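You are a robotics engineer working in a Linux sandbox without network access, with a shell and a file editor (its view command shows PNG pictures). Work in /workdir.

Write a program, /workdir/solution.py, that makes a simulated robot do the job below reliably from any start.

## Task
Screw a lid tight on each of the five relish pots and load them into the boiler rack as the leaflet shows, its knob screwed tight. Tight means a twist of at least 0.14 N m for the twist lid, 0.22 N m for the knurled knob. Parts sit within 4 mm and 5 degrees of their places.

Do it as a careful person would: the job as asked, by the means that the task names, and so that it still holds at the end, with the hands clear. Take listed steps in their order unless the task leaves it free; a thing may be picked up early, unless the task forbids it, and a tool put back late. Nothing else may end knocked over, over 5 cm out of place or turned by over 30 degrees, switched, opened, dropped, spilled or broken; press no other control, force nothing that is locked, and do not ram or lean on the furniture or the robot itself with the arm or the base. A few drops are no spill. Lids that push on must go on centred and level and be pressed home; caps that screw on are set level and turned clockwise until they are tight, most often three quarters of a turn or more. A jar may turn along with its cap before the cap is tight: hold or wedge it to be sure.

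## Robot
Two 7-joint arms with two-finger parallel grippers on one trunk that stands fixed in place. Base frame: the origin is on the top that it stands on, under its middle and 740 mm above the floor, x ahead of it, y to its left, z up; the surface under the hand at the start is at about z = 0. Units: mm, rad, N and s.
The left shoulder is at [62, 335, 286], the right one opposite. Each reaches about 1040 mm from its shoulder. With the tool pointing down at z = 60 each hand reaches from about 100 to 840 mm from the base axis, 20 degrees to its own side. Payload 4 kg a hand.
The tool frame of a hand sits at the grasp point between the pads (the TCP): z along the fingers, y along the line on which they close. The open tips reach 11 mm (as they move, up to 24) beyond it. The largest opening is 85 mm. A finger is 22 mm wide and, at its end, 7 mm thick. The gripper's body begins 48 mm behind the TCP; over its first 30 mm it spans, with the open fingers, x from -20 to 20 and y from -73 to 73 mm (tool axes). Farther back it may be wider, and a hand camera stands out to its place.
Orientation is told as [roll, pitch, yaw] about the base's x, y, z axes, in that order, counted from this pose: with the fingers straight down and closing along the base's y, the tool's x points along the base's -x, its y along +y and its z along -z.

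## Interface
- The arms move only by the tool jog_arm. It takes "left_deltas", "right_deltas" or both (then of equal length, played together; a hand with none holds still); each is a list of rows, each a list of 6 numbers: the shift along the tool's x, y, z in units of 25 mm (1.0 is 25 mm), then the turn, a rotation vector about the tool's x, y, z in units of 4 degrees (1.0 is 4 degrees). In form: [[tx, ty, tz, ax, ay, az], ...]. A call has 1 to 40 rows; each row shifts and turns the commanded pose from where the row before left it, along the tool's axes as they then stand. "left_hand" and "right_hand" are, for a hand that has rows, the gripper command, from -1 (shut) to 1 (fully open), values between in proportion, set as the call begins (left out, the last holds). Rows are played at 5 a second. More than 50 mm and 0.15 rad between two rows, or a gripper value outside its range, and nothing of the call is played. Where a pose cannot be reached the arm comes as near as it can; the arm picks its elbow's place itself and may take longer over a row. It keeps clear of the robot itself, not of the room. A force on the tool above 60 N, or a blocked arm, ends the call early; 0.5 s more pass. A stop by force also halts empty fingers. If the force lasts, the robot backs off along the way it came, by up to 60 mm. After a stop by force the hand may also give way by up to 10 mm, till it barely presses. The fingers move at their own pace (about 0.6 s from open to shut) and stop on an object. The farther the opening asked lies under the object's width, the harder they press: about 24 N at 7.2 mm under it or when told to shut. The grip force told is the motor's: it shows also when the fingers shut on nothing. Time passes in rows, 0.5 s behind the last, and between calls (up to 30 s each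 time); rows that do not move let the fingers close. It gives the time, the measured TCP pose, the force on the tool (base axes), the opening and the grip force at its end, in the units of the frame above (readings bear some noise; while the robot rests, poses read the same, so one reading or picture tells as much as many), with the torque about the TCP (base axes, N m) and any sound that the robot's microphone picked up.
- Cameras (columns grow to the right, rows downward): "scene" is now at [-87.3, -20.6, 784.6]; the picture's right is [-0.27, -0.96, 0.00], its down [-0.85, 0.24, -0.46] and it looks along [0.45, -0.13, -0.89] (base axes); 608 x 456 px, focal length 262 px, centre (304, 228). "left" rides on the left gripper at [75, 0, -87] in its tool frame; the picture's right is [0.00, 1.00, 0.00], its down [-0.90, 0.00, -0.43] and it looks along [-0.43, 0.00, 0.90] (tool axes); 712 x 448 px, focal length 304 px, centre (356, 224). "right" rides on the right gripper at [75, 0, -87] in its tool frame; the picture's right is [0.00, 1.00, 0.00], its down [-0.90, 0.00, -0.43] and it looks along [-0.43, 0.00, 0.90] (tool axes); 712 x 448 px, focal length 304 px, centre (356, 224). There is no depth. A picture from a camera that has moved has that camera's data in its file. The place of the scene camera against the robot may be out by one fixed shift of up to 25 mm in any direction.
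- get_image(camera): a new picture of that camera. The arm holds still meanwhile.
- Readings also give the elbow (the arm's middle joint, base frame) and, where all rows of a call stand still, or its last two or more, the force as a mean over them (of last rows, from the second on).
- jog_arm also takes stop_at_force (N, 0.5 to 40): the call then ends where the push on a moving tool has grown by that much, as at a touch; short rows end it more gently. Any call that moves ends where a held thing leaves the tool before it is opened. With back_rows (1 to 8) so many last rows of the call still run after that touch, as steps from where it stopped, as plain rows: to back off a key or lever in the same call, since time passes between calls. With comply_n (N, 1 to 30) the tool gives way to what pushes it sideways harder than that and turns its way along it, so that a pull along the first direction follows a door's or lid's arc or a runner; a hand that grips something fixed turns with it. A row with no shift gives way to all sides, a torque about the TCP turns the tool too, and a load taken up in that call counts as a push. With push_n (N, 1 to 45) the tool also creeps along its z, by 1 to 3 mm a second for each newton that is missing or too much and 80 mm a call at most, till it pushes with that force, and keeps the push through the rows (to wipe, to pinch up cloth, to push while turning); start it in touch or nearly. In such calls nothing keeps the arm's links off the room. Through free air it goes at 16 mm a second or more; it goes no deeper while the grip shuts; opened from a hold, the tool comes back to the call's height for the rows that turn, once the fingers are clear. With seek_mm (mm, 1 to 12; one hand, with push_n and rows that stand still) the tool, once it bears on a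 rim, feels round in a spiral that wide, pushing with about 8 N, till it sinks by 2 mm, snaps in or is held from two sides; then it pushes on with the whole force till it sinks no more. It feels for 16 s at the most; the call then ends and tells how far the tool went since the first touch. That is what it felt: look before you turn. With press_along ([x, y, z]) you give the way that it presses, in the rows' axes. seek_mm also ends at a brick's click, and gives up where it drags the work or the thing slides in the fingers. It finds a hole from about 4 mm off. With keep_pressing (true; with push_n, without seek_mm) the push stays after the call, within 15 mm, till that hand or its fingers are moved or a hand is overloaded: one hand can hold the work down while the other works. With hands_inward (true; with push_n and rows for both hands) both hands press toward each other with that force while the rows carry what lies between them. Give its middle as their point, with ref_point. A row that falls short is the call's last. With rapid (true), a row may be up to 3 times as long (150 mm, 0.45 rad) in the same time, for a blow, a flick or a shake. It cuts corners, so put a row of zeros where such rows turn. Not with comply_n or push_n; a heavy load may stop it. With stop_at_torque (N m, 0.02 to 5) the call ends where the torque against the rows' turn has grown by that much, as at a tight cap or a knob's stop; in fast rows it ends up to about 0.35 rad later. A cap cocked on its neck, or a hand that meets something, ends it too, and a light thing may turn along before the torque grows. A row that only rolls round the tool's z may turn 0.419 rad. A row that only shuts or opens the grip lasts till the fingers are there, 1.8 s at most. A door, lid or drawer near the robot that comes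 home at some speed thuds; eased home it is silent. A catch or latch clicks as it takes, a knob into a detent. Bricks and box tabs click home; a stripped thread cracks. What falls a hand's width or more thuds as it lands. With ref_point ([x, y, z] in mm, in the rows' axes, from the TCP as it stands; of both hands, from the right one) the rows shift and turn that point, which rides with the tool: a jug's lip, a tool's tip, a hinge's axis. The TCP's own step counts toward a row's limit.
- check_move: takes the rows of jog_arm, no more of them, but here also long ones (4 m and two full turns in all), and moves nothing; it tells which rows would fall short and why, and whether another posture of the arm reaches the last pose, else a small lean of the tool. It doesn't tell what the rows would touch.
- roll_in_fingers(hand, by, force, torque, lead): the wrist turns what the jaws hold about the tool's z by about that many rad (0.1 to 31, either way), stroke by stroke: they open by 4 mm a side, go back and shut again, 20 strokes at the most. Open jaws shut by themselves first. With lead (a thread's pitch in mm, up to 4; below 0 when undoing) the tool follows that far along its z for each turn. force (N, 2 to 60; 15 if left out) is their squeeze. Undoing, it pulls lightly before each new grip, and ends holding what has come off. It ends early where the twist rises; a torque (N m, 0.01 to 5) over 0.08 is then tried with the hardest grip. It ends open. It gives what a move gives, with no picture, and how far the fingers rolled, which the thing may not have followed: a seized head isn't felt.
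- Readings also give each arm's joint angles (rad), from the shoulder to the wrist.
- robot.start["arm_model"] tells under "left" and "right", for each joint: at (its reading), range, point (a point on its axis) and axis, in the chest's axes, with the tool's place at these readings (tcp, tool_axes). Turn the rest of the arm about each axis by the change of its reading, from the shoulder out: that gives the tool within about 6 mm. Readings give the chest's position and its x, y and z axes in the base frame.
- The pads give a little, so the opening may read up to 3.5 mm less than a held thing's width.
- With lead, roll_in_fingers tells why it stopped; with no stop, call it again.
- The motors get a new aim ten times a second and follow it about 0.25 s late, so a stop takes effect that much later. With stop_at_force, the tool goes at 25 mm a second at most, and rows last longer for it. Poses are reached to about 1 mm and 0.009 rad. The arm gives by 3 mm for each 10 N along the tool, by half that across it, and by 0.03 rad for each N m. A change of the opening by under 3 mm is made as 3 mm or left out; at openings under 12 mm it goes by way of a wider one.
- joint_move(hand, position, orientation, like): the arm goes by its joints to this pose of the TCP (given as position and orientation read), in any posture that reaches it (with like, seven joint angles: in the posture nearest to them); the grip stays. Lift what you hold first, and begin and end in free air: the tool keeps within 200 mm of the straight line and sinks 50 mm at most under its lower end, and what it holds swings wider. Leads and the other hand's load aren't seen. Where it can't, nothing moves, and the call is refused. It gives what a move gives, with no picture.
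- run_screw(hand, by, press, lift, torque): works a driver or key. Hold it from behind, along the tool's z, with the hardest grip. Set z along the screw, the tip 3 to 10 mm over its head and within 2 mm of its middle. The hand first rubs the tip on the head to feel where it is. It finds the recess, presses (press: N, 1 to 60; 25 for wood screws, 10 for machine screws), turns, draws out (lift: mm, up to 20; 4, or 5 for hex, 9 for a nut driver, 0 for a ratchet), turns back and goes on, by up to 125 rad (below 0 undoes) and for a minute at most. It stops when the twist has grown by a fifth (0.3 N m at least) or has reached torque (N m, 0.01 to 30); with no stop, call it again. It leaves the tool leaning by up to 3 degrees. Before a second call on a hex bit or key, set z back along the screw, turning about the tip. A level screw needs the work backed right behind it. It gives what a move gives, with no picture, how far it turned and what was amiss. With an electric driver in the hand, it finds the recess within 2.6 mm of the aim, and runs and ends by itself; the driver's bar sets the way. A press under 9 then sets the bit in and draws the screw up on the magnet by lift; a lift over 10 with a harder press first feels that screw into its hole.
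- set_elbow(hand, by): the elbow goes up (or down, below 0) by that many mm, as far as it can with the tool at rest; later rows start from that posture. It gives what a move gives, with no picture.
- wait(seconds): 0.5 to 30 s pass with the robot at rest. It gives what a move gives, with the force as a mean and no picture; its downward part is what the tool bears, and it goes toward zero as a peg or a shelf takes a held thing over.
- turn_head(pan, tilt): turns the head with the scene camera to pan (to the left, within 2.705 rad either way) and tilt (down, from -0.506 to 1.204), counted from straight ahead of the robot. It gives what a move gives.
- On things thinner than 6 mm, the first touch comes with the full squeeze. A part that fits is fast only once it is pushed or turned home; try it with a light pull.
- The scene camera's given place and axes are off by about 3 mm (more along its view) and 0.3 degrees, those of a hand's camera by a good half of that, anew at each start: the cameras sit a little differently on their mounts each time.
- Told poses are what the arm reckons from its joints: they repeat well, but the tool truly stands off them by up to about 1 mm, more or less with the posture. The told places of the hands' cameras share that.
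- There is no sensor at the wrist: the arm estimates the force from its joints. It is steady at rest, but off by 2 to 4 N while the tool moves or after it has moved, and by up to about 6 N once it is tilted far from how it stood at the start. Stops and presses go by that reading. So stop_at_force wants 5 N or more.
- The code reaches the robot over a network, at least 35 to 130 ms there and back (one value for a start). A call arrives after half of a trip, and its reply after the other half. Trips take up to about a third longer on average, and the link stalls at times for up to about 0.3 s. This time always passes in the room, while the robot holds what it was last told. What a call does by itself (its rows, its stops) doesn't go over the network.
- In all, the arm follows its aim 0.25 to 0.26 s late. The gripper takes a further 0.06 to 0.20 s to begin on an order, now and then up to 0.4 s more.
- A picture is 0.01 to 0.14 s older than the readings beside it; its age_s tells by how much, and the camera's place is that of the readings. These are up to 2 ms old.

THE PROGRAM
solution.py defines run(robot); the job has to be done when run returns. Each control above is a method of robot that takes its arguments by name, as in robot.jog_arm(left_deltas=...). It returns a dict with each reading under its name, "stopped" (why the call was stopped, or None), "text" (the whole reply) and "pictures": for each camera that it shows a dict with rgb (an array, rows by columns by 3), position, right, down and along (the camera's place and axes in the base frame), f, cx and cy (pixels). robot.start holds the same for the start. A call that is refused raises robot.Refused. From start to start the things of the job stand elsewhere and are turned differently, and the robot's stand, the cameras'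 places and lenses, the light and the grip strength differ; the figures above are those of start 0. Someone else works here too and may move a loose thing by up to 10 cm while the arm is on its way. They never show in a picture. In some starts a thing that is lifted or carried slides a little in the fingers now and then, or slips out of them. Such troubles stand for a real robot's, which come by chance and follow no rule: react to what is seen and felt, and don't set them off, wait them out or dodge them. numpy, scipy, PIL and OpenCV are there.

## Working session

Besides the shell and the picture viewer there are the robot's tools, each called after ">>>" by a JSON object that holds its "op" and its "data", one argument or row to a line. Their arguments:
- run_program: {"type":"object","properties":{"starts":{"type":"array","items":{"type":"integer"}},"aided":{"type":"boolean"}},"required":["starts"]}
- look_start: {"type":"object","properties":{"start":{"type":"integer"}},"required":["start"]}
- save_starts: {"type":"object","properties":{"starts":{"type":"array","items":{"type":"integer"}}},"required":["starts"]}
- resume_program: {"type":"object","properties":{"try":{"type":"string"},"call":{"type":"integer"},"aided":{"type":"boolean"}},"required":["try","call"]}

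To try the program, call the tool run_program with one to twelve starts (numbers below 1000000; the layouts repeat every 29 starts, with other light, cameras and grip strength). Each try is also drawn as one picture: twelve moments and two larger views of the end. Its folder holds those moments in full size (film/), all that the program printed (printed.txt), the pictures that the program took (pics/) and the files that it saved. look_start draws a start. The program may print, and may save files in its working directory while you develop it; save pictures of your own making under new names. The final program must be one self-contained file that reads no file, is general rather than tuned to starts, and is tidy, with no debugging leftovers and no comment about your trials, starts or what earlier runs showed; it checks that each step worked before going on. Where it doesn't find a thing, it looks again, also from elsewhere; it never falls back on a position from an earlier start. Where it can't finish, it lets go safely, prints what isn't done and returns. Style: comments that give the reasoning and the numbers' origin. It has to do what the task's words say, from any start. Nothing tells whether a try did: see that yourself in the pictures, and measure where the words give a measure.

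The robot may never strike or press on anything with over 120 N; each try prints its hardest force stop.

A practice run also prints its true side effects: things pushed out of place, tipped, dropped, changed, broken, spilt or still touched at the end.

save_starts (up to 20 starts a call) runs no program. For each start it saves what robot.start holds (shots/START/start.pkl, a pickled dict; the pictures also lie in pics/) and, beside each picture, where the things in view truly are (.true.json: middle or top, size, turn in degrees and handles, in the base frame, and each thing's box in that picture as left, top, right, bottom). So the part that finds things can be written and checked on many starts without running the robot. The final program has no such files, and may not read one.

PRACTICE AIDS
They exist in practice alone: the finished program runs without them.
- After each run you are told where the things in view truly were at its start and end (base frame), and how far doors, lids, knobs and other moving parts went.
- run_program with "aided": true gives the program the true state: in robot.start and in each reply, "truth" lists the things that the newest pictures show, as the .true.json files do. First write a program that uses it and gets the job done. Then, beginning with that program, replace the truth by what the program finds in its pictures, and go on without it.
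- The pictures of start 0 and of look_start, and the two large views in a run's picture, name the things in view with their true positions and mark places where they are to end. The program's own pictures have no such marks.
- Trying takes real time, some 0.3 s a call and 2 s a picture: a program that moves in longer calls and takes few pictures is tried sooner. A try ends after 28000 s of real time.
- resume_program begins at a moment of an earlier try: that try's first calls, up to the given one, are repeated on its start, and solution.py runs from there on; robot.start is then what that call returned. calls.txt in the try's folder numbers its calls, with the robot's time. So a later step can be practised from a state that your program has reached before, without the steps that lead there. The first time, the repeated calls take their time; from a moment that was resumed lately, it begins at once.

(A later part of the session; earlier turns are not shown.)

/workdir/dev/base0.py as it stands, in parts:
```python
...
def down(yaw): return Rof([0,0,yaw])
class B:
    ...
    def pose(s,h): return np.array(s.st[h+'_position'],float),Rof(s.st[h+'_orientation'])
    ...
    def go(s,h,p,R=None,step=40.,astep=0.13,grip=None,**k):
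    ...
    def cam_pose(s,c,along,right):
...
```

```bash
cd /workdir && ls -R runs/004_start0 | head -60; head -c 3500 runs/004_start0/printed.txt; cat runs/004_start0/calls.txt | cut -c1-200
```

```text
runs/004_start0:
calls.txt
film
film.png
pics
printed.txt
solution.py

runs/004_start0/film:
00_0s.png
01_0s.png
02_7s.png
03_7s.png
04_7s.png
05_7s.png
06_13s.png
07_13s.png
08_13s.png
09_13s.png
10_17s.png
11_17s.png

runs/004_start0/pics:
000_left.json
000_left.png
000_right.json
000_right.png
000_scene.json
000_scene.png
006_left.json
006_left.png
008_left.json
008_left.png
010_left.json
010_left.png
012_left.json
012_left.png
015_left.json
015_left.png
017_left.json
017_left.png
019_left.json
019_left.png
dict_keys(['stopped', 'text', 'clock', 'left_position', 'left_orientation', 'left_wrist_force', 'left_ft_torque', 'left_grip_width', 'left_gripper_force', 'left_joint angles', 'left_elbow', 'right_position', 'right_orientation', 'right_wrist_force', 'right_ft_torque', 'right_grip_width', 'right_gripper_force', 'right_joint angles', 'right_elbow', 'chest position', 'chest axes', 'head pan, tilt', 'truth', 'pictures', 'arm_model'])
[{'name': 'boiler rack', 'centre': [322.0, -142.0, 52.0], 'size': [188.0, 188.0, 103.0], 'yaw': 90.0, 'tilt': 0, 'foot_top_z': [0.0, 103.0]}, {'name': 'ring divider', 'centre': [282.0, -618.0, 26.0], 'size': [169.0, 165.0, 52.0], 'yaw': -124.0, 'tilt': 0, 'foot_top_z': [0.0, 52.0]}, {'name': 'relish pot', 'centre': [56.0, 117.0, 34.0], 'size': [54.0, 54.0, 68.0], 'yaw': 158.0, 'tilt': 0, 'foot_top_z': [0.0, 68.0]}, {'name': 'relish pot', 'centre': [192.0, 95.0, 34.0], 'size': [54.0, 54.0, 68.0], 'yaw': -95.0, 'tilt': 0, 'foot_top_z': [0.0, 68.0]}, {'name': 'relish pot', 'centre': [216.0, 6.0, 34.0], 'size': [54.0, 54.0, 68.0], 'yaw': -175.0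, 'tilt': 0, 'foot_top_z': [0.0, 68.0]}, {'name': 'relish pot', 'centre': [364.0, 52.0, 34.0], 'size': [54.0, 54.0, 68.0], 'yaw': 19.0, 'tilt': 0, 'foot_top_z': [0.0, 68.0]}, {'name': 'relish pot', 'centre': [399.0, 172.0, 34.0], 'size': [54.0, 54.0, 68.0], 'yaw': 111.0, 'tilt': 0, 'foot_top_z': [0.0, 68.0]}, {'name': 'clamp disc', 'centre': [244.0, 269.0, 9.0], 'size': [139.0, 139.0, 18.0], 'yaw': 6.0, 'tilt': 0, 'foot_top_z': [0.0, 18.0]}, {'name': 'twist lid', 'centre': [165.0, -186.0, 6.0], 'size': [53.0, 53.0, 11.0], 'yaw': 83.0, 'tilt': 0, 'foot_top_z': [0.0, 11.0]}, {'name': 'twist lid', 'centre': [374.0, -323.0, 6.0], 'size': [53.0, 53.0, 11.0], 'yaw': -80.0, 'tilt': 0, 'foot_top_z': [0.0, 11.0]}, {'name': 'twist lid', 'centre': [84.0, -219.0, 6.0], 'size': [53.0, 53.0, 11.0], 'yaw': 166.0, 'tilt': 0, 'foot_top_z': [0.0, 11.0]}, {'name': 'twist lid', 'centre': [248.0, -360.0, 6.0], 'size': [53.0, 53.0, 11.0], 'yaw': 116.0, 'tilt': 0, 'foot_top_z': [0.0, 11.0]}, {'name': 'knurled knob', 'centre': [376.0, -448.0, 17.0], 'size': [36.0, 36.0, 33.0], 'yaw': 135.0, 'tilt': 0, 'foot_top_z': [0.0, 33.0]}, {'name': 'leaflet', 'centre': [559.0, -183.0, 133.0], 'size': [420.0, 193.0, 265.0], 'yaw': -96.0, 'tilt': 0, 'foot_top_z': [0.0, 265.0]}]
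['Refused', 'start']
go left [450.  60. 380.] err [-0.5  0.6  0.1] [-0.   -0.17 -0.11] None t 1.4 F [-0.6, 0.1, -0.9] T [0.05, -0.18, -0.01] w 85.3 0.1
clock: 1.4
left_position: [449.5, 60.6, 380.1]
left_orientation: [0.0, -0.003, 0.002]
left_wrist_force: [-0.6, 0.1, -0.9]
left_ft_torque: [0.05, -0.18, -0.01]
left_grip_width: 85.3
left_gripper_force: 0.1
left_joint angles: [0.419, 0.407, -0.312, 1.131, 0.124, 1.618, 2.438]
left_elbow: [213.0, 268.0, 673.0]
right_position: [472.6, -451.8, 356.0]
right_orientation: [-0.002, -0.001, 0.002]
right_wrist_force: [0.6, 0.7, -0.7]
right_ft_torque: [-0.06, 0.13, -0.01]
right_grip_width: 85.3
right_gripper_force: 0.0
right_joint angles: [0.492, 0.452, 1.253, 1.398, -0.428, 1.588, -2.423]
right_elbow: [231.9, -249.1, 662.0]
left joints allow a turn about the tool's z of: [0.698, -6.283]
chest position: [-0.0, 0.0, 285.8]
chest axes: [[1.0, 0.0, 0.0], [0.0, 1.0, 0.0], [0.0, 0.0, 1.0]]
head pan, tilt: [-0.276, 1.087]
dict_keys(['stopped', 'text', 'clock', 'left_position', 'left_orientation', 'left_wrist_force', 'left_ft_torque', 'left_grip_width', 'left_gripper_force', 'left_joint angles', 'left_elbow'1 1.4 s jog_arm
2 2.6 s jog_arm
3 4.8 s jog_arm
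4 6.9 s jog_arm
5 7.0 s get_image
6 8.6 s jog_arm
7 8.7 s get_image
8 10.0 s jog_arm
9 10.1 s get_image
10 11.7 s jog_arm
11 11.8 s get_image
12 13.2 s jog_arm
13 13.3 s get_image
14 15.3 s jog_arm
15 15.4 s get_image
16 17.0 s jog_arm
17 17.1 s get_image
```

```bash
cd /workdir && python3 -c "
import cv2,numpy as np
ims=[cv2.imread(f'runs/004_start0/pics/{i:03d}_left.png')[::-1,::-1] for i in (6,8,10,12,15,17,19)]
cv2.imwrite('v/a.png',cv2.resize(ims[0],None,fx=2,fy=2,interpolation=cv2.INTER_CUBIC))
cv2.imwrite('v/b.png',np.vstack([np.hstack([ims[1],ims[5]]),np.hstack([ims[2],ims[6]])]))
"
```

```text
(no output)
```

View /workdir/v/a.png

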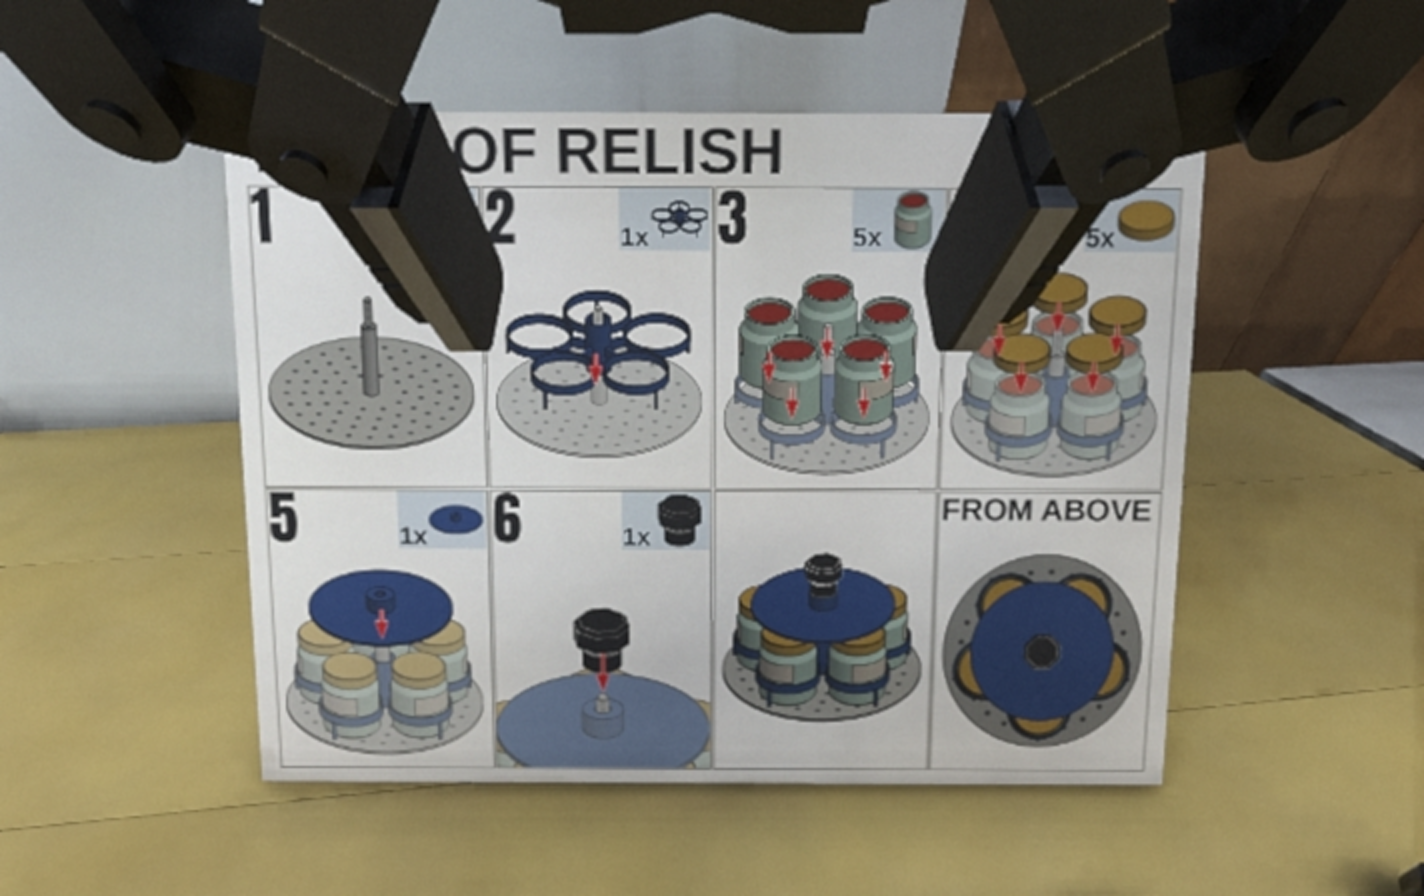

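View /workdir/v/b.png

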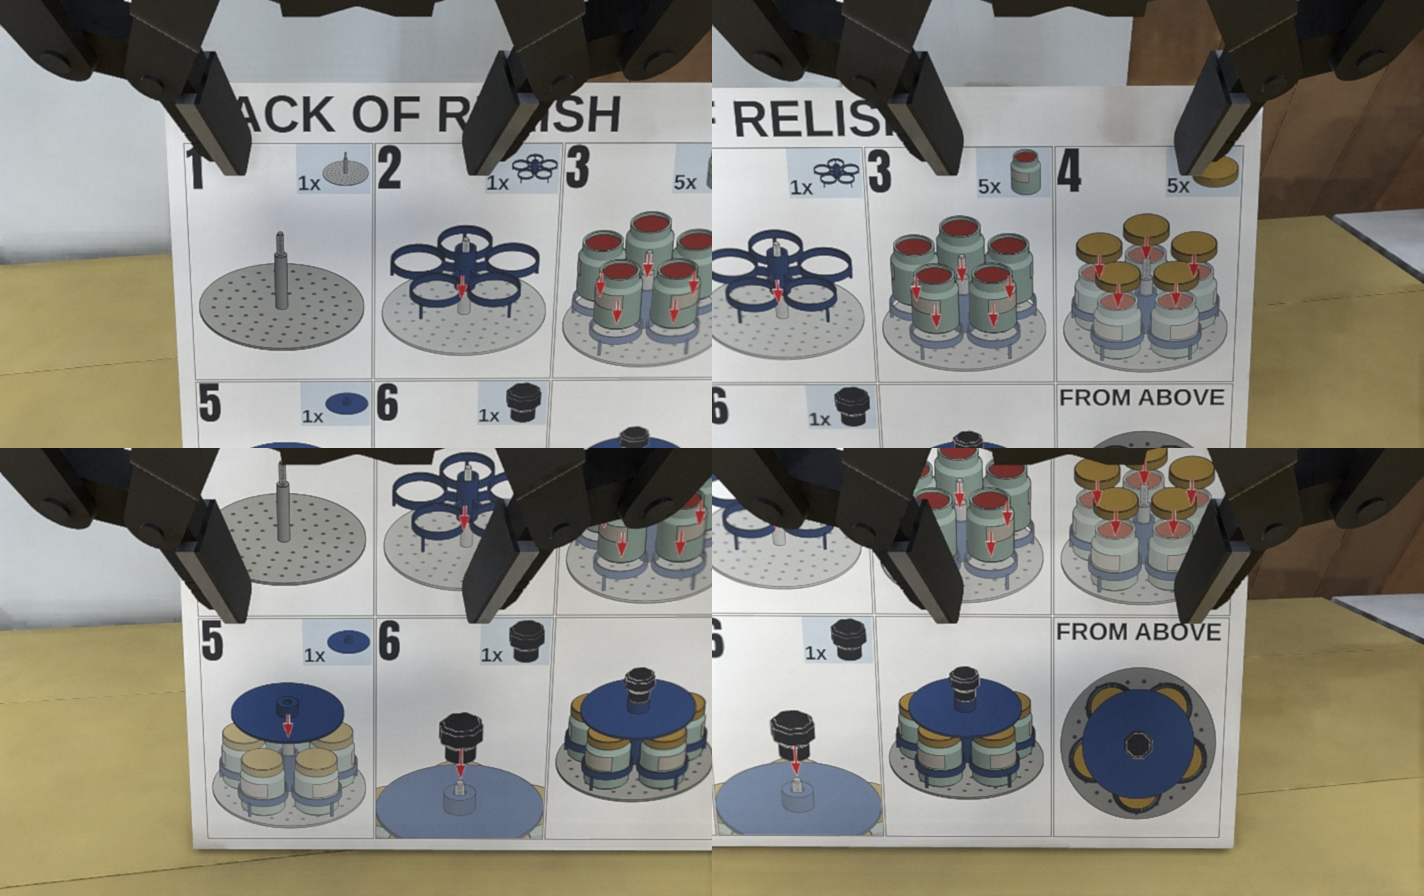

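```bash
cd /workdir && cat dev/base0.py > solution.py; cat >> solution.py <<'E'
def run(robot):
    b=B(robot)
    def look(h,c,az,el,d):
        c=np.array(c,float)
        fw=np.array([np.cos(az),np.sin(az),0]); lf=np.array([-fw[1],fw[0],0])
        al=fw*np.cos(el)-np.array([0,0,1])*np.sin(el)
        p,R=b.cam_pose(c-al*d,al,lf)
        q,_=b.pose(h)
        if np.linalg.norm(q[:2]-p[:2])>120: 
            b.go(h,[q[0],q[1],max(q[2],240)])
            b.go(h,[p[0],p[1],max(p[2],240)],R)
        b.go(h,p,R)
        o=robot.get_image(camera=h)
    r=np.radians
    b.go('left',[350,150,380],down(0))
    look('left',[244,269,9],0,r(90),200)
    look('left',[244,269,9],0,r(55),170)
    look('left',[364,52,50],0,r(90),170)
    look('left',[364,52,50],r(-30),r(40),160)
    look('left',[399,172,50],r(0),r(25),170)
    b.go('left',[350,250,380],down(0))
    b.go('right',[350,-400,380],down(0))
    look('right',[322,-142,0],0,r(90),250)
    look('right',[322,-142,80],r(60),r(40),160)
    look('right',[322,-142,80],r(60),r(20),170)
    look('right',[374,-323,8],r(0),r(90),170)
    look('right',[374,-323,8],r(0),r(50),170)
    look('right',[376,-448,20],r(0),r(90),170)
    look('right',[376,-448,20],r(0),r(35),170)
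    look('right',[282,-618,20],r(-45),r(90),210)
    look('right',[282,-618,20],r(-45),r(50),200)
    look('right',[282,-618,20],r(-80),r(30),200)
    print(b.st['truth'])
E
```

```text
(no output)
```

>>> {"op": "run_program", "data": {
  "starts": [0],
  "aided": true
}}

```text
start 0: the program ran to its end; ended at 63 s after 45 calls; force stops 0; side effects: none; picture: runs/005_start0/film.png
truly, at the start (base frame, mm): boiler rack middle [322.0, -142.0, 52.0], turned 90.0 degrees; ring divider middle [282.0, -618.0, 26.0], turned -124.0 degrees; relish pot middle [56.0, 117.0, 34.0], turned 158.0 degrees; relish pot middle [192.0, 95.0, 34.0], turned -95.0 degrees; relish pot middle [216.0, 6.0, 34.0], turned -175.0 degrees; relish pot middle [364.0, 52.0, 34.0], turned 19.0 degrees; relish pot middle [399.0, 172.0, 34.0], turned 111.0 degrees; clamp disc middle [244.0, 269.0, 9.0], turned 6.0 degrees; twist lid middle [165.0, -186.0, 6.0], turned 83.0 degrees; twist lid middle [374.0, -323.0, 6.0], turned -80.0 degrees; twist lid middle [84.0, -219.0, 6.0], turned 166.0 degrees; twist lid middle [248.0, -360.0, 6.0], turned 116.0 degrees; knurled knob middle [376.0, -448.0, 17.0], turned 135.0 degrees; leaflet middle [559.0, -183.0, 133.0], turned -96.0 degrees
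truly, at the end (base frame, mm): boiler rack middle [322.0, -142.0, 52.0], turned 90.0 degrees; ring divider middle [282.0, -618.0, 26.0], turned -124.0 degrees; relish pot middle [56.0, 117.0, 34.0], turned 158.0 degrees; relish pot middle [192.0, 95.0, 34.0], turned -95.0 degrees; relish pot middle [216.0, 6.0, 34.0], turned -175.0 degrees; relish pot middle [364.0, 52.0, 34.0], turned 19.0 degrees; relish pot middle [399.0, 172.0, 34.0], turned 111.0 degrees; clamp disc middle [311.0, 297.0, 9.0], turned 6.0 degrees; twist lid middle [165.0, -186.0, 6.0], turned 83.0 degrees; twist lid middle [374.0, -323.0, 6.0], turned -80.0 degrees; twist lid middle [84.0, -219.0, 6.0], turned 166.0 degrees; twist lid middle [248.0, -360.0, 6.0], turned 116.0 degrees; knurled knob middle [376.0, -448.0, 17.0], turned 135.0 degrees
0.3] T [0.08, 0.03, 0.21] w 85.3 0.0
go right [ 358.3 -449.3  240. ] err [ 0.3  0.2 -0.1] [ 0.17  0.23 -0.  ] None t 55.6 F [1.0, 0.2, -1.4] T [-0.05, 0.03, 0.07] w 85.3 0.0
go right [ 303.3 -639.3  240. ] err [ 0.6 -0.  -1.1] [-0.26  0.02 -0.18] None t 58.6 F [-1.1, -1.1, 0.2] T [0.1, -0.07, 0.06] w 85.3 0.0
go right [ 303.3 -639.3  119.1] err [-1.4 -1.6  0.1] [-0.41  0.02 -0.33] None t 59.9 F [-1.3, -0.5, 0.8] T [-0.06, -0.27, 0.06] w 85.3 0.1
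go right [ 257.8 -593.8  107.6] err [ 1.2  1.5 -0.2] [ 0.64  0.03 -0.19] None t 61.9 F [0.7, 0.2, 1.0] T [-0.08, 0.28, 0.01] w 85.3 0.1
go right [ 271.2 -556.8   90.6] err [-11.1 -29.5  14. ] [-12.25  15.87 -26.58] None t 63.0 F [-0.2, 0.2, 0.7] T [-0.03, 0.06, 0.02] w 85.3 0.1
[{'name': 'boiler rack', 'centre': [322.0, -142.0, 52.0], 'size': [188.0, 188.0, 103.0], 'yaw': 90.0, 'tilt': 0, 'foot_top_z': [0.0, 103.0]}, {'name': 'ring divider', 'centre': [282.0, -618.0, 26.0], 'size': [169.0, 165.0, 52.0], 'yaw': -124.0, 'tilt': 0, 'foot_top_z': [0.0, 52.0]}, {'name': 'relish pot', 'centre': [56.0, 117.0, 34.0], 'size': [54.0, 54.0, 68.0], 'yaw': 158.0, 'tilt': 0, 'foot_top_z': [0.0, 68.0]}, {'name': 'relish pot', 'centre': [192.0, 95.0, 34.0], 'size': [54.0, 54.0, 68.0], 'yaw': -95.0, 'tilt': 0, 'foot_top_z': [0.0, 68.0]}, {'name': 'relish pot', 'centre': [216.0, 6.0, 34.0], 'size': [54.0, 54.0, 68.0], 'yaw': -175.0, 'tilt': 0, 'foot_top_z': [0.0, 68.0]}, {'name': 'relish pot', 'centre': [364.0, 52.0, 34.0], 'size': [54.0, 54.0, 68.0], 'yaw': 19.0, 'tilt': 0, 'foot_top_z': [0.0, 68.0]}, {'name': 'relish pot', 'centre': [399.0, 172.0, 34.0], 'size': [54.0, 54.0, 68.0], 'yaw': 111.0, 'tilt': 0, 'foot_top_z': [0.0, 68.0]}, {'name': 'clamp disc', 'centre': [311.0, 297.0, 9.0], 'size': [139.0, 139.0, 18.0], 'yaw': 6.0, 'tilt': 0, 'foot_top_z': [0.0, 18.0]}, {'name': 'twist lid', 'centre': [165.0, -186.0, 6.0], 'size': [53.0, 53.0, 11.0], 'yaw': 83.0, 'tilt': 0, 'foot_top_z': [0.0, 11.0]}, {'name': 'twist lid', 'centre': [374.0, -323.0, 6.0], 'size': [53.0, 53.0, 11.0], 'yaw': -80.0, 'tilt': 0, 'foot_top_z': [0.0, 11.0]}, {'name': 'twist lid', 'centre': [84.0, -219.0, 6.0], 'size': [53.0, 53.0, 11.0], 'yaw': 166.0, 'tilt': 0, 'foot_top_z': [0.0, 11.0]}, {'name': 'twist lid', 'centre':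 [248.0, -360.0, 6.0], 'size': [53.0, 53.0, 11.0], 'yaw': 116.0, 'tilt': 0, 'foot_top_z': [0.0, 11.0]}, {'name': 'knurled knob', 'centre': [376.0, -448.0, 17.0], 'size': [36.0, 36.0, 33.0], 'yaw': 135.0, 'tilt': 0, 'foot_top_z': [0.0, 33.0]}]
```

```bash
cd /workdir; cat > dev/sheet.py <<'E'
import cv2,numpy as np,sys,glob,os
# sheet.py out cols scale files...
out,cols,sc=sys.argv[1],int(sys.argv[2]),float(sys.argv[3])
ims=[]
for f in sys.argv[4:]:
    im=cv2.imread(f)
    if 'left' in os.path.basename(f) or 'right' in os.path.basename(f): im=im[::-1,::-1].copy()
    im=cv2.resize(im,None,fx=sc,fy=sc,interpolation=cv2.INTER_AREA if sc<1 else cv2.INTER_CUBIC)
    cv2.putText(im,os.path.basename(f)[:-4],(5,20),0,0.6,(0,0,255),2)
    ims.append(im)
H=max(i.shape[0] for i in ims);W=max(i.shape[1] for i in ims)
ims=[cv2.copyMakeBorder(i,0,H-i.shape[0],0,W-i.shape[1],0) for i in ims]
while len(ims)%cols: ims.append(np.zeros_like(ims[0]))
cv2.imwrite(out,np.vstack([np.hstack(ims[i:i+cols]) for i in range(0,len(ims),cols)]))
E
ls runs/005_start0/pics/*.png; F=($(ls runs/005_start0/pics/*.png | grep -v 000_)); python3 dev/sheet.py v/a.png 2 1 ${F[@]:0:6}; python3 dev/sheet.py v/b.png 3 0.9 ${F[@]:6:9}; cut -c1-160 runs/005_start0/printed.txt | head -40
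```

```text
runs/005_start0/pics/000_left.png
runs/005_start0/pics/000_right.png
runs/005_start0/pics/000_scene.png
runs/005_start0/pics/006_left.png
runs/005_start0/pics/008_left.png
runs/005_start0/pics/013_left.png
runs/005_start0/pics/016_left.png
runs/005_start0/pics/018_left.png
runs/005_start0/pics/026_right.png
runs/005_start0/pics/028_right.png
runs/005_start0/pics/030_right.png
runs/005_start0/pics/035_right.png
runs/005_start0/pics/038_right.png
runs/005_start0/pics/043_right.png
runs/005_start0/pics/045_right.png
runs/005_start0/pics/050_right.png
runs/005_start0/pics/053_right.png
runs/005_start0/pics/055_right.png
go left [350. 150. 380.] err [ 0.7 -0.4  0.2] [-0.   -0.11 -0.11] None t 2.6 F [1.6, -0.1, -0.6] T [-0.01, 0.17, 0.0] w 85.3 0.1
go left [350.7 149.6 380.2] err [-0.6  0.2 -0.5] [0. 0. 0.] None t 4.1 F [1.3, -0.9, -1.5] T [0.11, 0.14, 0.03] w 85.3 0.0
go left [274.1 269.  240. ] err [-0.8  0.5 -0.2] [ 0.11  0.42 -0.  ] None t 5.9 F [-0.8, -0.5, 1.2] T [0.07, -0.17, -0.03] w 85.3 0.0
go left [274.1 269.   98.1] err [0.8 0.1 1.2] [-0.24 -0.03 -0.1 ] None t 7.4 F [0.5, -0.1, -0.2] T [0.13, 0.09, -0.04] w 85.3 0.0
go left [234.7 269.   74.7] err [15.5 -0.1  8.6] [ 0.13 12.39  0.22] None t 9.0 F [0.8, -1.7, -0.4] T [0.29, 0.08, -0.13] w 85.3 0.1
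go left [250.2 268.9 240. ] err [-0.5  0.  -0.1] [0. 0. 0.] None t 10.6 F [0.9, -0.2, -2.3] T [0.12, -0.15, -0.01] w 85.3 0.1
go left [394.1  52.  240. ] err [0.1 0.2 0.1] [-0.19 -0.09 -0.21] None t 13.3 F [1.8, 0.0, -1.1] T [-0.04, 0.23, -0.14] w 85.3 0.1
go left [394.1  52.  109.1] err [ 0.2  0.4 -0.7] [0.06 0.19 0.1 ] None t 14.7 F [0.6, 0.1, 0.2] T [0.15, 0.08, 0.08] w 85.3 0.0
go left [348.1  61.2 104.6] err [ 0.2 -1.3 -0.4] [-0.14  0.12  0.07] None t 18.5 F [1.3, -1.3, -1.5] T [0.22, 0.09, 0.1] w 85.3 0.0
go left [358.1 172.  102.2] err [ -6.2 -72.4   1.9] [10.6   9.59 16.46] None t 19.9 F [-0.2, 0.4, -3.2] T [-0.03, -0.23, 0.08] w 85.3 0.0
go left [350. 250. 380.] err [-1.4 -1.8  0.8] [ 0.   -0.11  0.23] None t 22.9 F [-1.1, -0.5, -1.7] T [0.12, -0.09, 0.05] w 85.3 0.1
go right [ 350. -400.  380.] err [-0.1  0.2 -0.5] [ 0.11 -0.29  0.  ] None t 24.6 F [1.2, 0.3, 1.2] T [-0.02, 0.13, 0.0] w 85.3 0.1
go right [ 349.9 -399.8  379.5] err [0.5 0.  0. ] [-0.    0.11 -0.11] None t 25.4 F [1.0, 0.6, 1.1] T [-0.08, 0.11, 0.01] w 85.3 0.1
go right [ 352.1 -142.   240. ] err [0.1 0.3 0.2] [0.   0.14 0.  ] None t 28.5 F [-2.1, -0.2, 0.5] T [-0.12, -0.32, -0.05] w 85.3 0.0
go right [ 352.1 -142.   139.1] err [ 0.6 -0.5  0.3] [-0.16  0.14  0.1 ] None t 29.8 F [-1.3, -0.3, 1.4] T [-0.1, -0.15, 0.03] w 85.3 0.0
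go right [ 312.8 -157.9  134.6] err [1.5 1.3 0.7] [0.19 1.87 2.71] None t 33.2 F [-0.7, -1.4, -1.6] T [0.18, -0.25, 0.05] w 85.3 0.0
go right [ 299.4 -181.2  128.5] err [14.8 23.9  6.8] [ 0.22 21.41  2.34] None t 34.4 F [-0.6, -0.3, -1.4] T [-0.02, 0.01, 0.15] w 85.3 0.0
go right [ 314.2 -157.3  240. ] err [-0.8 -0.2  0.8] [ 0.31 -0.34  0.05] None t 36.1 F [0.4, -1.2, -0.5] T [0.3, 0.11, 0.08] w 85.3 0.0
go right [ 404.1 -323.   240. ] err [ 0.   0.3 -1.3] [-0.05  0.19  0.1 ] None t 38.7 F [-1.0, -0.1, 1.6] T [-0.07, -0.1, 0.04] w 85.3 0.1
go right [ 404.1 -323.    67.1] err [ 0.1 -0.2  0.1] [ 0.11  0.14 -0.  ] None t 40.3 F [-0.7, -0.3, 2.7] T [-0.02, -0.21, -0.05] w 85.3 0.1
go right [ 359.  -323.    72.6] err [ 1.5 -0.6 -0.1] [-0.04  0.6  -0.17] None t 42.4 F [0.4, -0.2, -0.7] T [0.03, 0.05, 0.16] w 85.3 0.1
go right [ 360.5 -323.6  240. ] err [ 1.  -0.2  0.2] [ 0.2   0.11 -0.11] None t 47.0 F [0.9, -0.1, -0.4] T [-0.05, 0.22, 0.07] w 85.3 0.1
go right [ 406.1 -448.   240. ] err [-0.7  0.3 -1. ] [-0.29  0.02  0.  ] None t 49.6 F [-0.6, -0.4, 1.3] T [-0.02, -0.07, -0.03] w 85.3 0.0
go right [ 406.1 -448.    79.1] err [-0.5  0.3  0.1] [-0.29  0.14  0.  ] None t 51.0 F [-0.9, 0.1, 2.0] T [-0.07, -0.28, -0.07] w 85.3 0.1
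go right [ 344.8 -448.    78.6] err [13.5 -1.3  1.1] [-0.07 10.68 -0.16] None t 53.6 F [0.4, -0.5, -0.3] T [0.08, 0.03, 0.21] w 85.3 0.0
go right [ 358.3 -449.3  240. ] err [ 0.3  0.2 -0.1] [ 0.17  0.23 -0.  ] None t 55.6 F [1.0, 0.2, -1.4] T [-0.05, 0.03, 0.07] w 85.3 0.0
go right [ 303.3 -639.3  240. ] err [ 0.6 -0.  -1.1] [-0.26  0.02 -0.18] None t 58.6 F [-1.1, -1.1, 0.2] T [0.1, -0.07, 0.06] w 85.3 0.0
go right [ 303.3 -639.3  119.1] err [-1.4 -1.6  0.1] [-0.41  0.02 -0.33] None t 59.9 F [-1.3, -0.5, 0.8] T [-0.06, -0.27, 0.06] w 85.3 0.1
go right [ 257.8 -593.8  107.6] err [ 1.2  1.5 -0.2] [ 0.64  0.03 -0.19] None t 61.9 F [0.7, 0.2, 1.0] T [-0.08, 0.28, 0.01] w 85.3 0.1
go right [ 271.2 -556.8   90.6] err [-11.1 -29.5  14. ] [-12.25  15.87 -26.58] None t 63.0 F [-0.2, 0.2, 0.7] T [-0.03, 0.06, 0.02] w 85.3 0.1
[{'name': 'boiler rack', 'centre': [322.0, -142.0, 52.0], 'size': [188.0, 188.0, 103.0], 'yaw': 90.0, 'tilt': 0, 'foot_top_z': [0.0, 103.0]}, {'name': 'ring div
```

View /workdir/v/a.png

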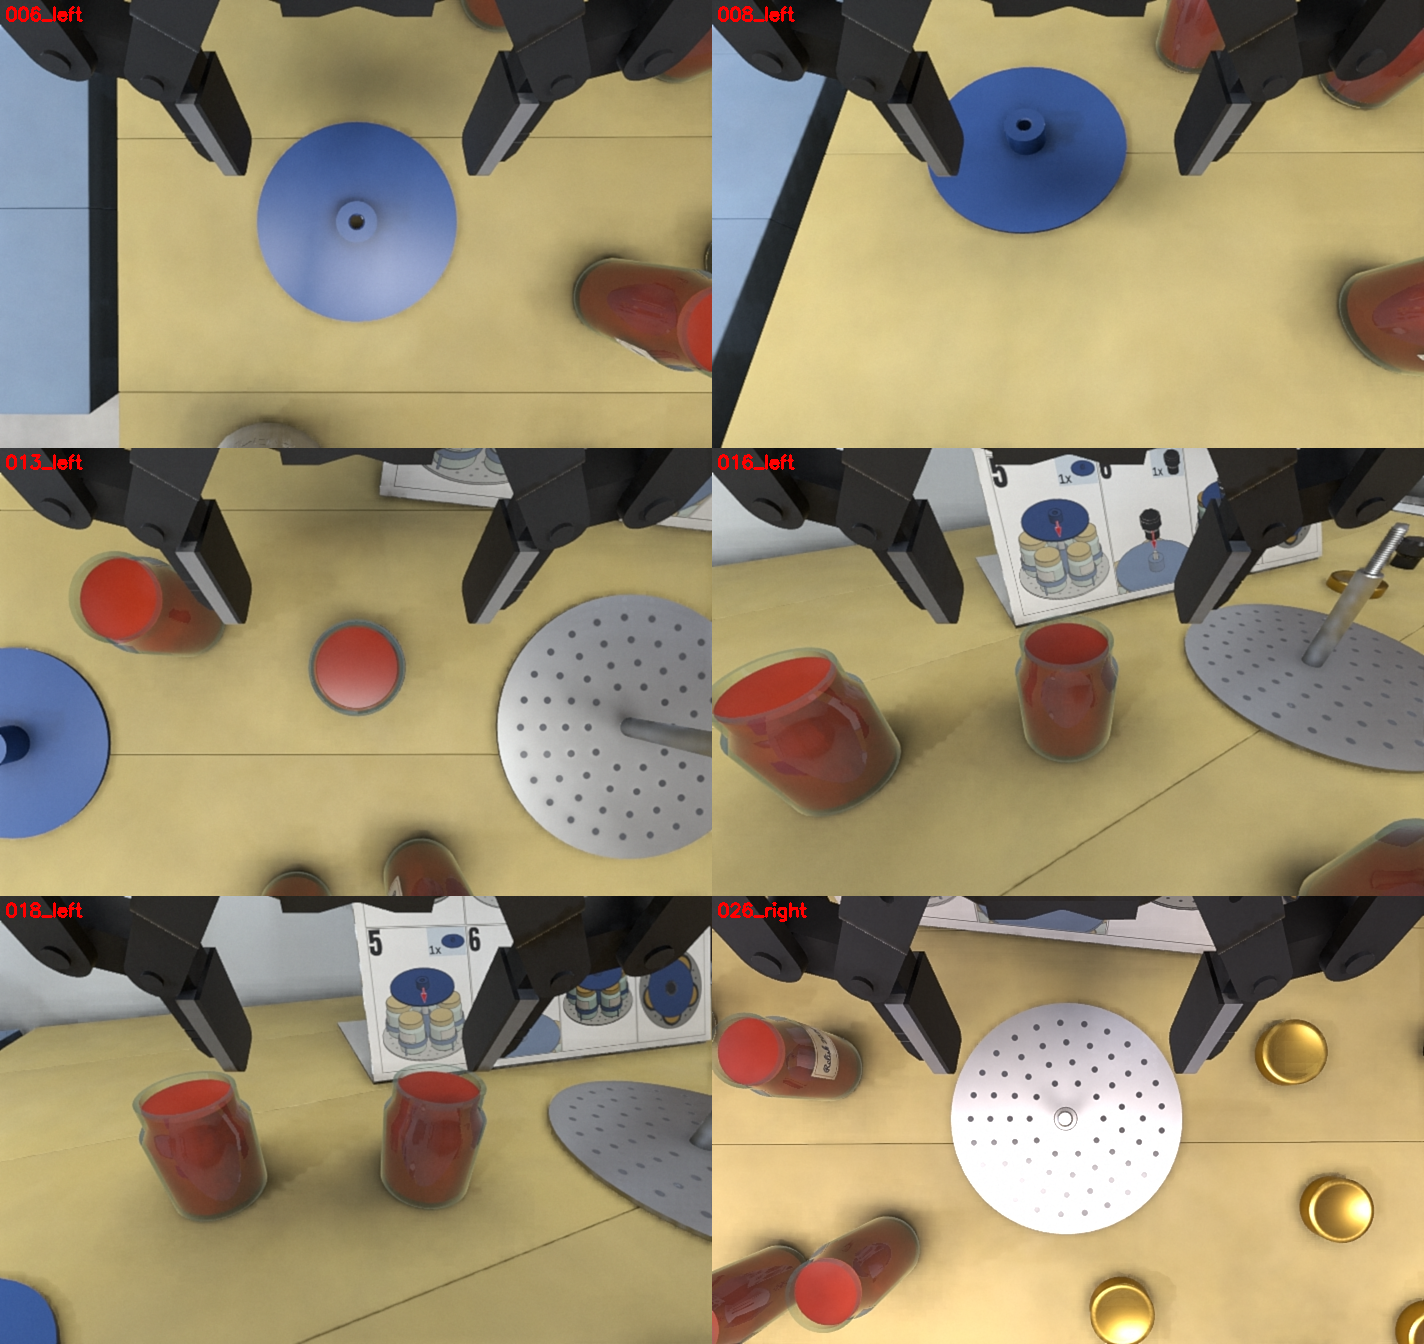

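View /workdir/v/b.png

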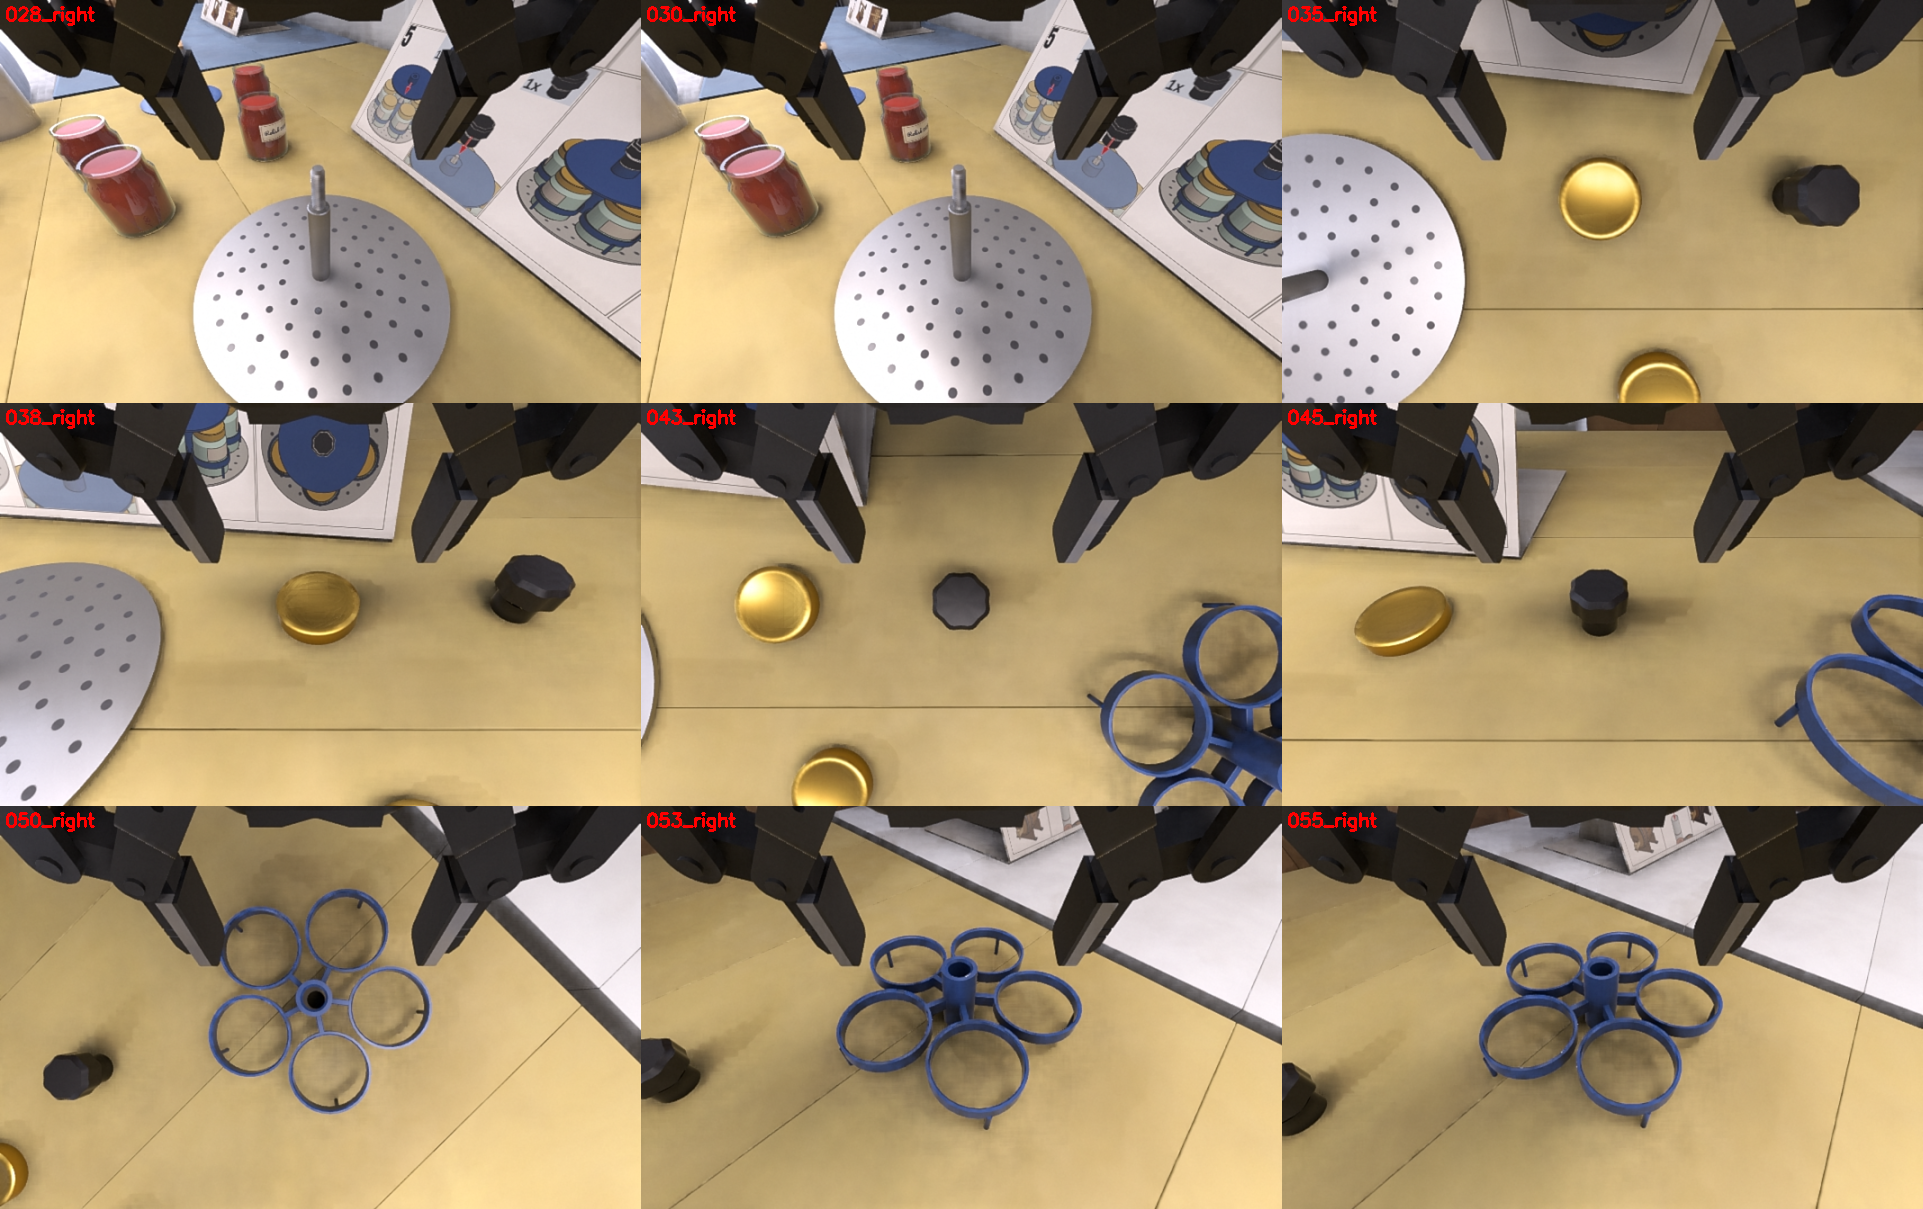

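```bash
cd /workdir && cat > dev/vis.py <<'E'
import cv2,numpy as np,json
def load(f):
    c=json.load(open(f[:-4]+'.json'))
    c={k:(np.array(v,float) if isinstance(v,list) else v) for k,v in c.items()}
    c['rgb']=cv2.imread(f)[...,::-1].copy()
    return c
def proj(c,P):
    d=np.asarray(P,float)-c['position']
    z=d@c['along']
    return np.stack([c['cx']+c['f']*(d@c['right'])/z,c['cy']+c['f']*(d@c['down'])/z],-1)
def ray(c,uv):
    uv=np.asarray(uv,float)
    return c['along']+((uv[...,0:1]-c['cx'])*c['right']+(uv[...,1:2]-c['cy'])*c['down'])/c['f']
def onz(c,uv,z):
    r=ray(c,uv); return c['position']+r*((z-c['position'][2])/r[...,2:3])
def circ(x,y,z,r,n=90):
    a=np.linspace(0,2*np.pi,n); return np.stack([x+r*np.cos(a),y+r*np.sin(a),np.full(n,z)],1)
def crop(c,P,half,sc,circs=(),gamma=1):
    u,v=proj(c,P); u0,v0=int(u-half),int(v-half)
    M=np.array([[sc,0,-sc*u0+(sc-1)/2],[0,sc,-sc*v0+(sc-1)/2]],float)
    im=cv2.warpAffine(c['rgb'][...,::-1].copy(),M,(int(2*half*sc),int(2*half*sc)),flags=cv2.INTER_CUBIC)
    im=(255*(im/255.)**gamma).astype(np.uint8)
    for cc in circs:
        q=(proj(c,circ(*cc,n=40))-0.5-[u0,v0])*sc+(sc-1)/2
        for p in q: cv2.circle(im,(int(round(p[0])),int(round(p[1]))),1,(0,255,0),-1)
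    return im[::-1,::-1]
def vplane(c,x,y,w,z0,z1,sc=5,gamma=1):
    "rectify onto the vertical plane through (x,y) facing the camera"
    n=np.array([x,y])-c['position'][:2]; n/=np.linalg.norm(n); t=np.array([n[1],-n[0]])
    s,z=np.meshgrid(np.arange(-w,w,1/sc),np.arange(z1,z0,-1/sc))
    P=np.stack([x+s*t[0],y+s*t[1],z],-1); uv=(proj(c,P)-0.5).astype(np.float32)
    im=cv2.remap(c['rgb'][...,::-1].copy(),uv[...,0],uv[...,1],cv2.INTER_CUBIC)
    im=(255*(im/255.)**gamma).astype(np.uint8)
    for zz in range(int(z0),int(z1),10):
        yy=int((z1-zz)*sc); cv2.line(im,(0,yy),(12,yy),(0,0,255)); cv2.putText(im,str(zz),(14,yy+4),0,0.4,(0,0,255))
        for ss in range(-int(w)//10*10,int(w),10): cv2.circle(im,(int((ss+w)*sc),yy),1,(0,255,0),-1)
    return im
def hplane(c,x,y,z,w,sc=5,gamma=1,grid=True):
    a,b=np.meshgrid(np.arange(-w,w,1/sc),np.arange(-w,w,1/sc))
    P=np.stack([x-b,y-a,np.full(a.shape,z)],-1); uv=(proj(c,P)-0.5).astype(np.float32)
    im=cv2.remap(c['rgb'][...,::-1].copy(),uv[...,0],uv[...,1],cv2.INTER_CUBIC)
    im=(255*(im/255.)**gamma).astype(np.uint8)
    if grid:
      for i in range(-int(w)//10*10,int(w),10):
        for j in range(-int(w)//10*10,int(w),10): cv2.circle(im,(int((i+w)*sc),int((j+w)*sc)),1,(0,255,0),-1)
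    return im
def tile(ims,cols):
    H=max(i.shape[0] for i in ims);W=max(i.shape[1] for i in ims)
    ims=[cv2.copyMakeBorder(np.ascontiguousarray(i),0,H-i.shape[0],0,W-i.shape[1],0) for i in ims]
    while len(ims)%cols: ims.append(np.zeros_like(ims[0]))
    return np.vstack([np.hstack(ims[i:i+cols]) for i in range(0,len(ims),cols)])
E
python3 -c "
import sys; sys.path.insert(0,'dev')
from vis import *
L=lambda n: load('runs/005_start0/pics/'+n+'.png')
ims=[vplane(L('030_right'),322,-142,35,-10,120,6),vplane(L('018_left'),364,52,35,-20,110,6),vplane(L('045_right'),376,-448,35,-20,110,6,0.5),vplane(L('055_right'),282,-618,35,-20,110,6,0.7)]
cv2.imwrite('v/a.png',tile(ims,4))
ims=[hplane(L('050_right'),282,-618,30,100,4),hplane(L('053_right'),282,-618,30,100,4)]
cv2.imwrite('v/b.png',tile(ims,2))
"
```

```text
(no output)
```

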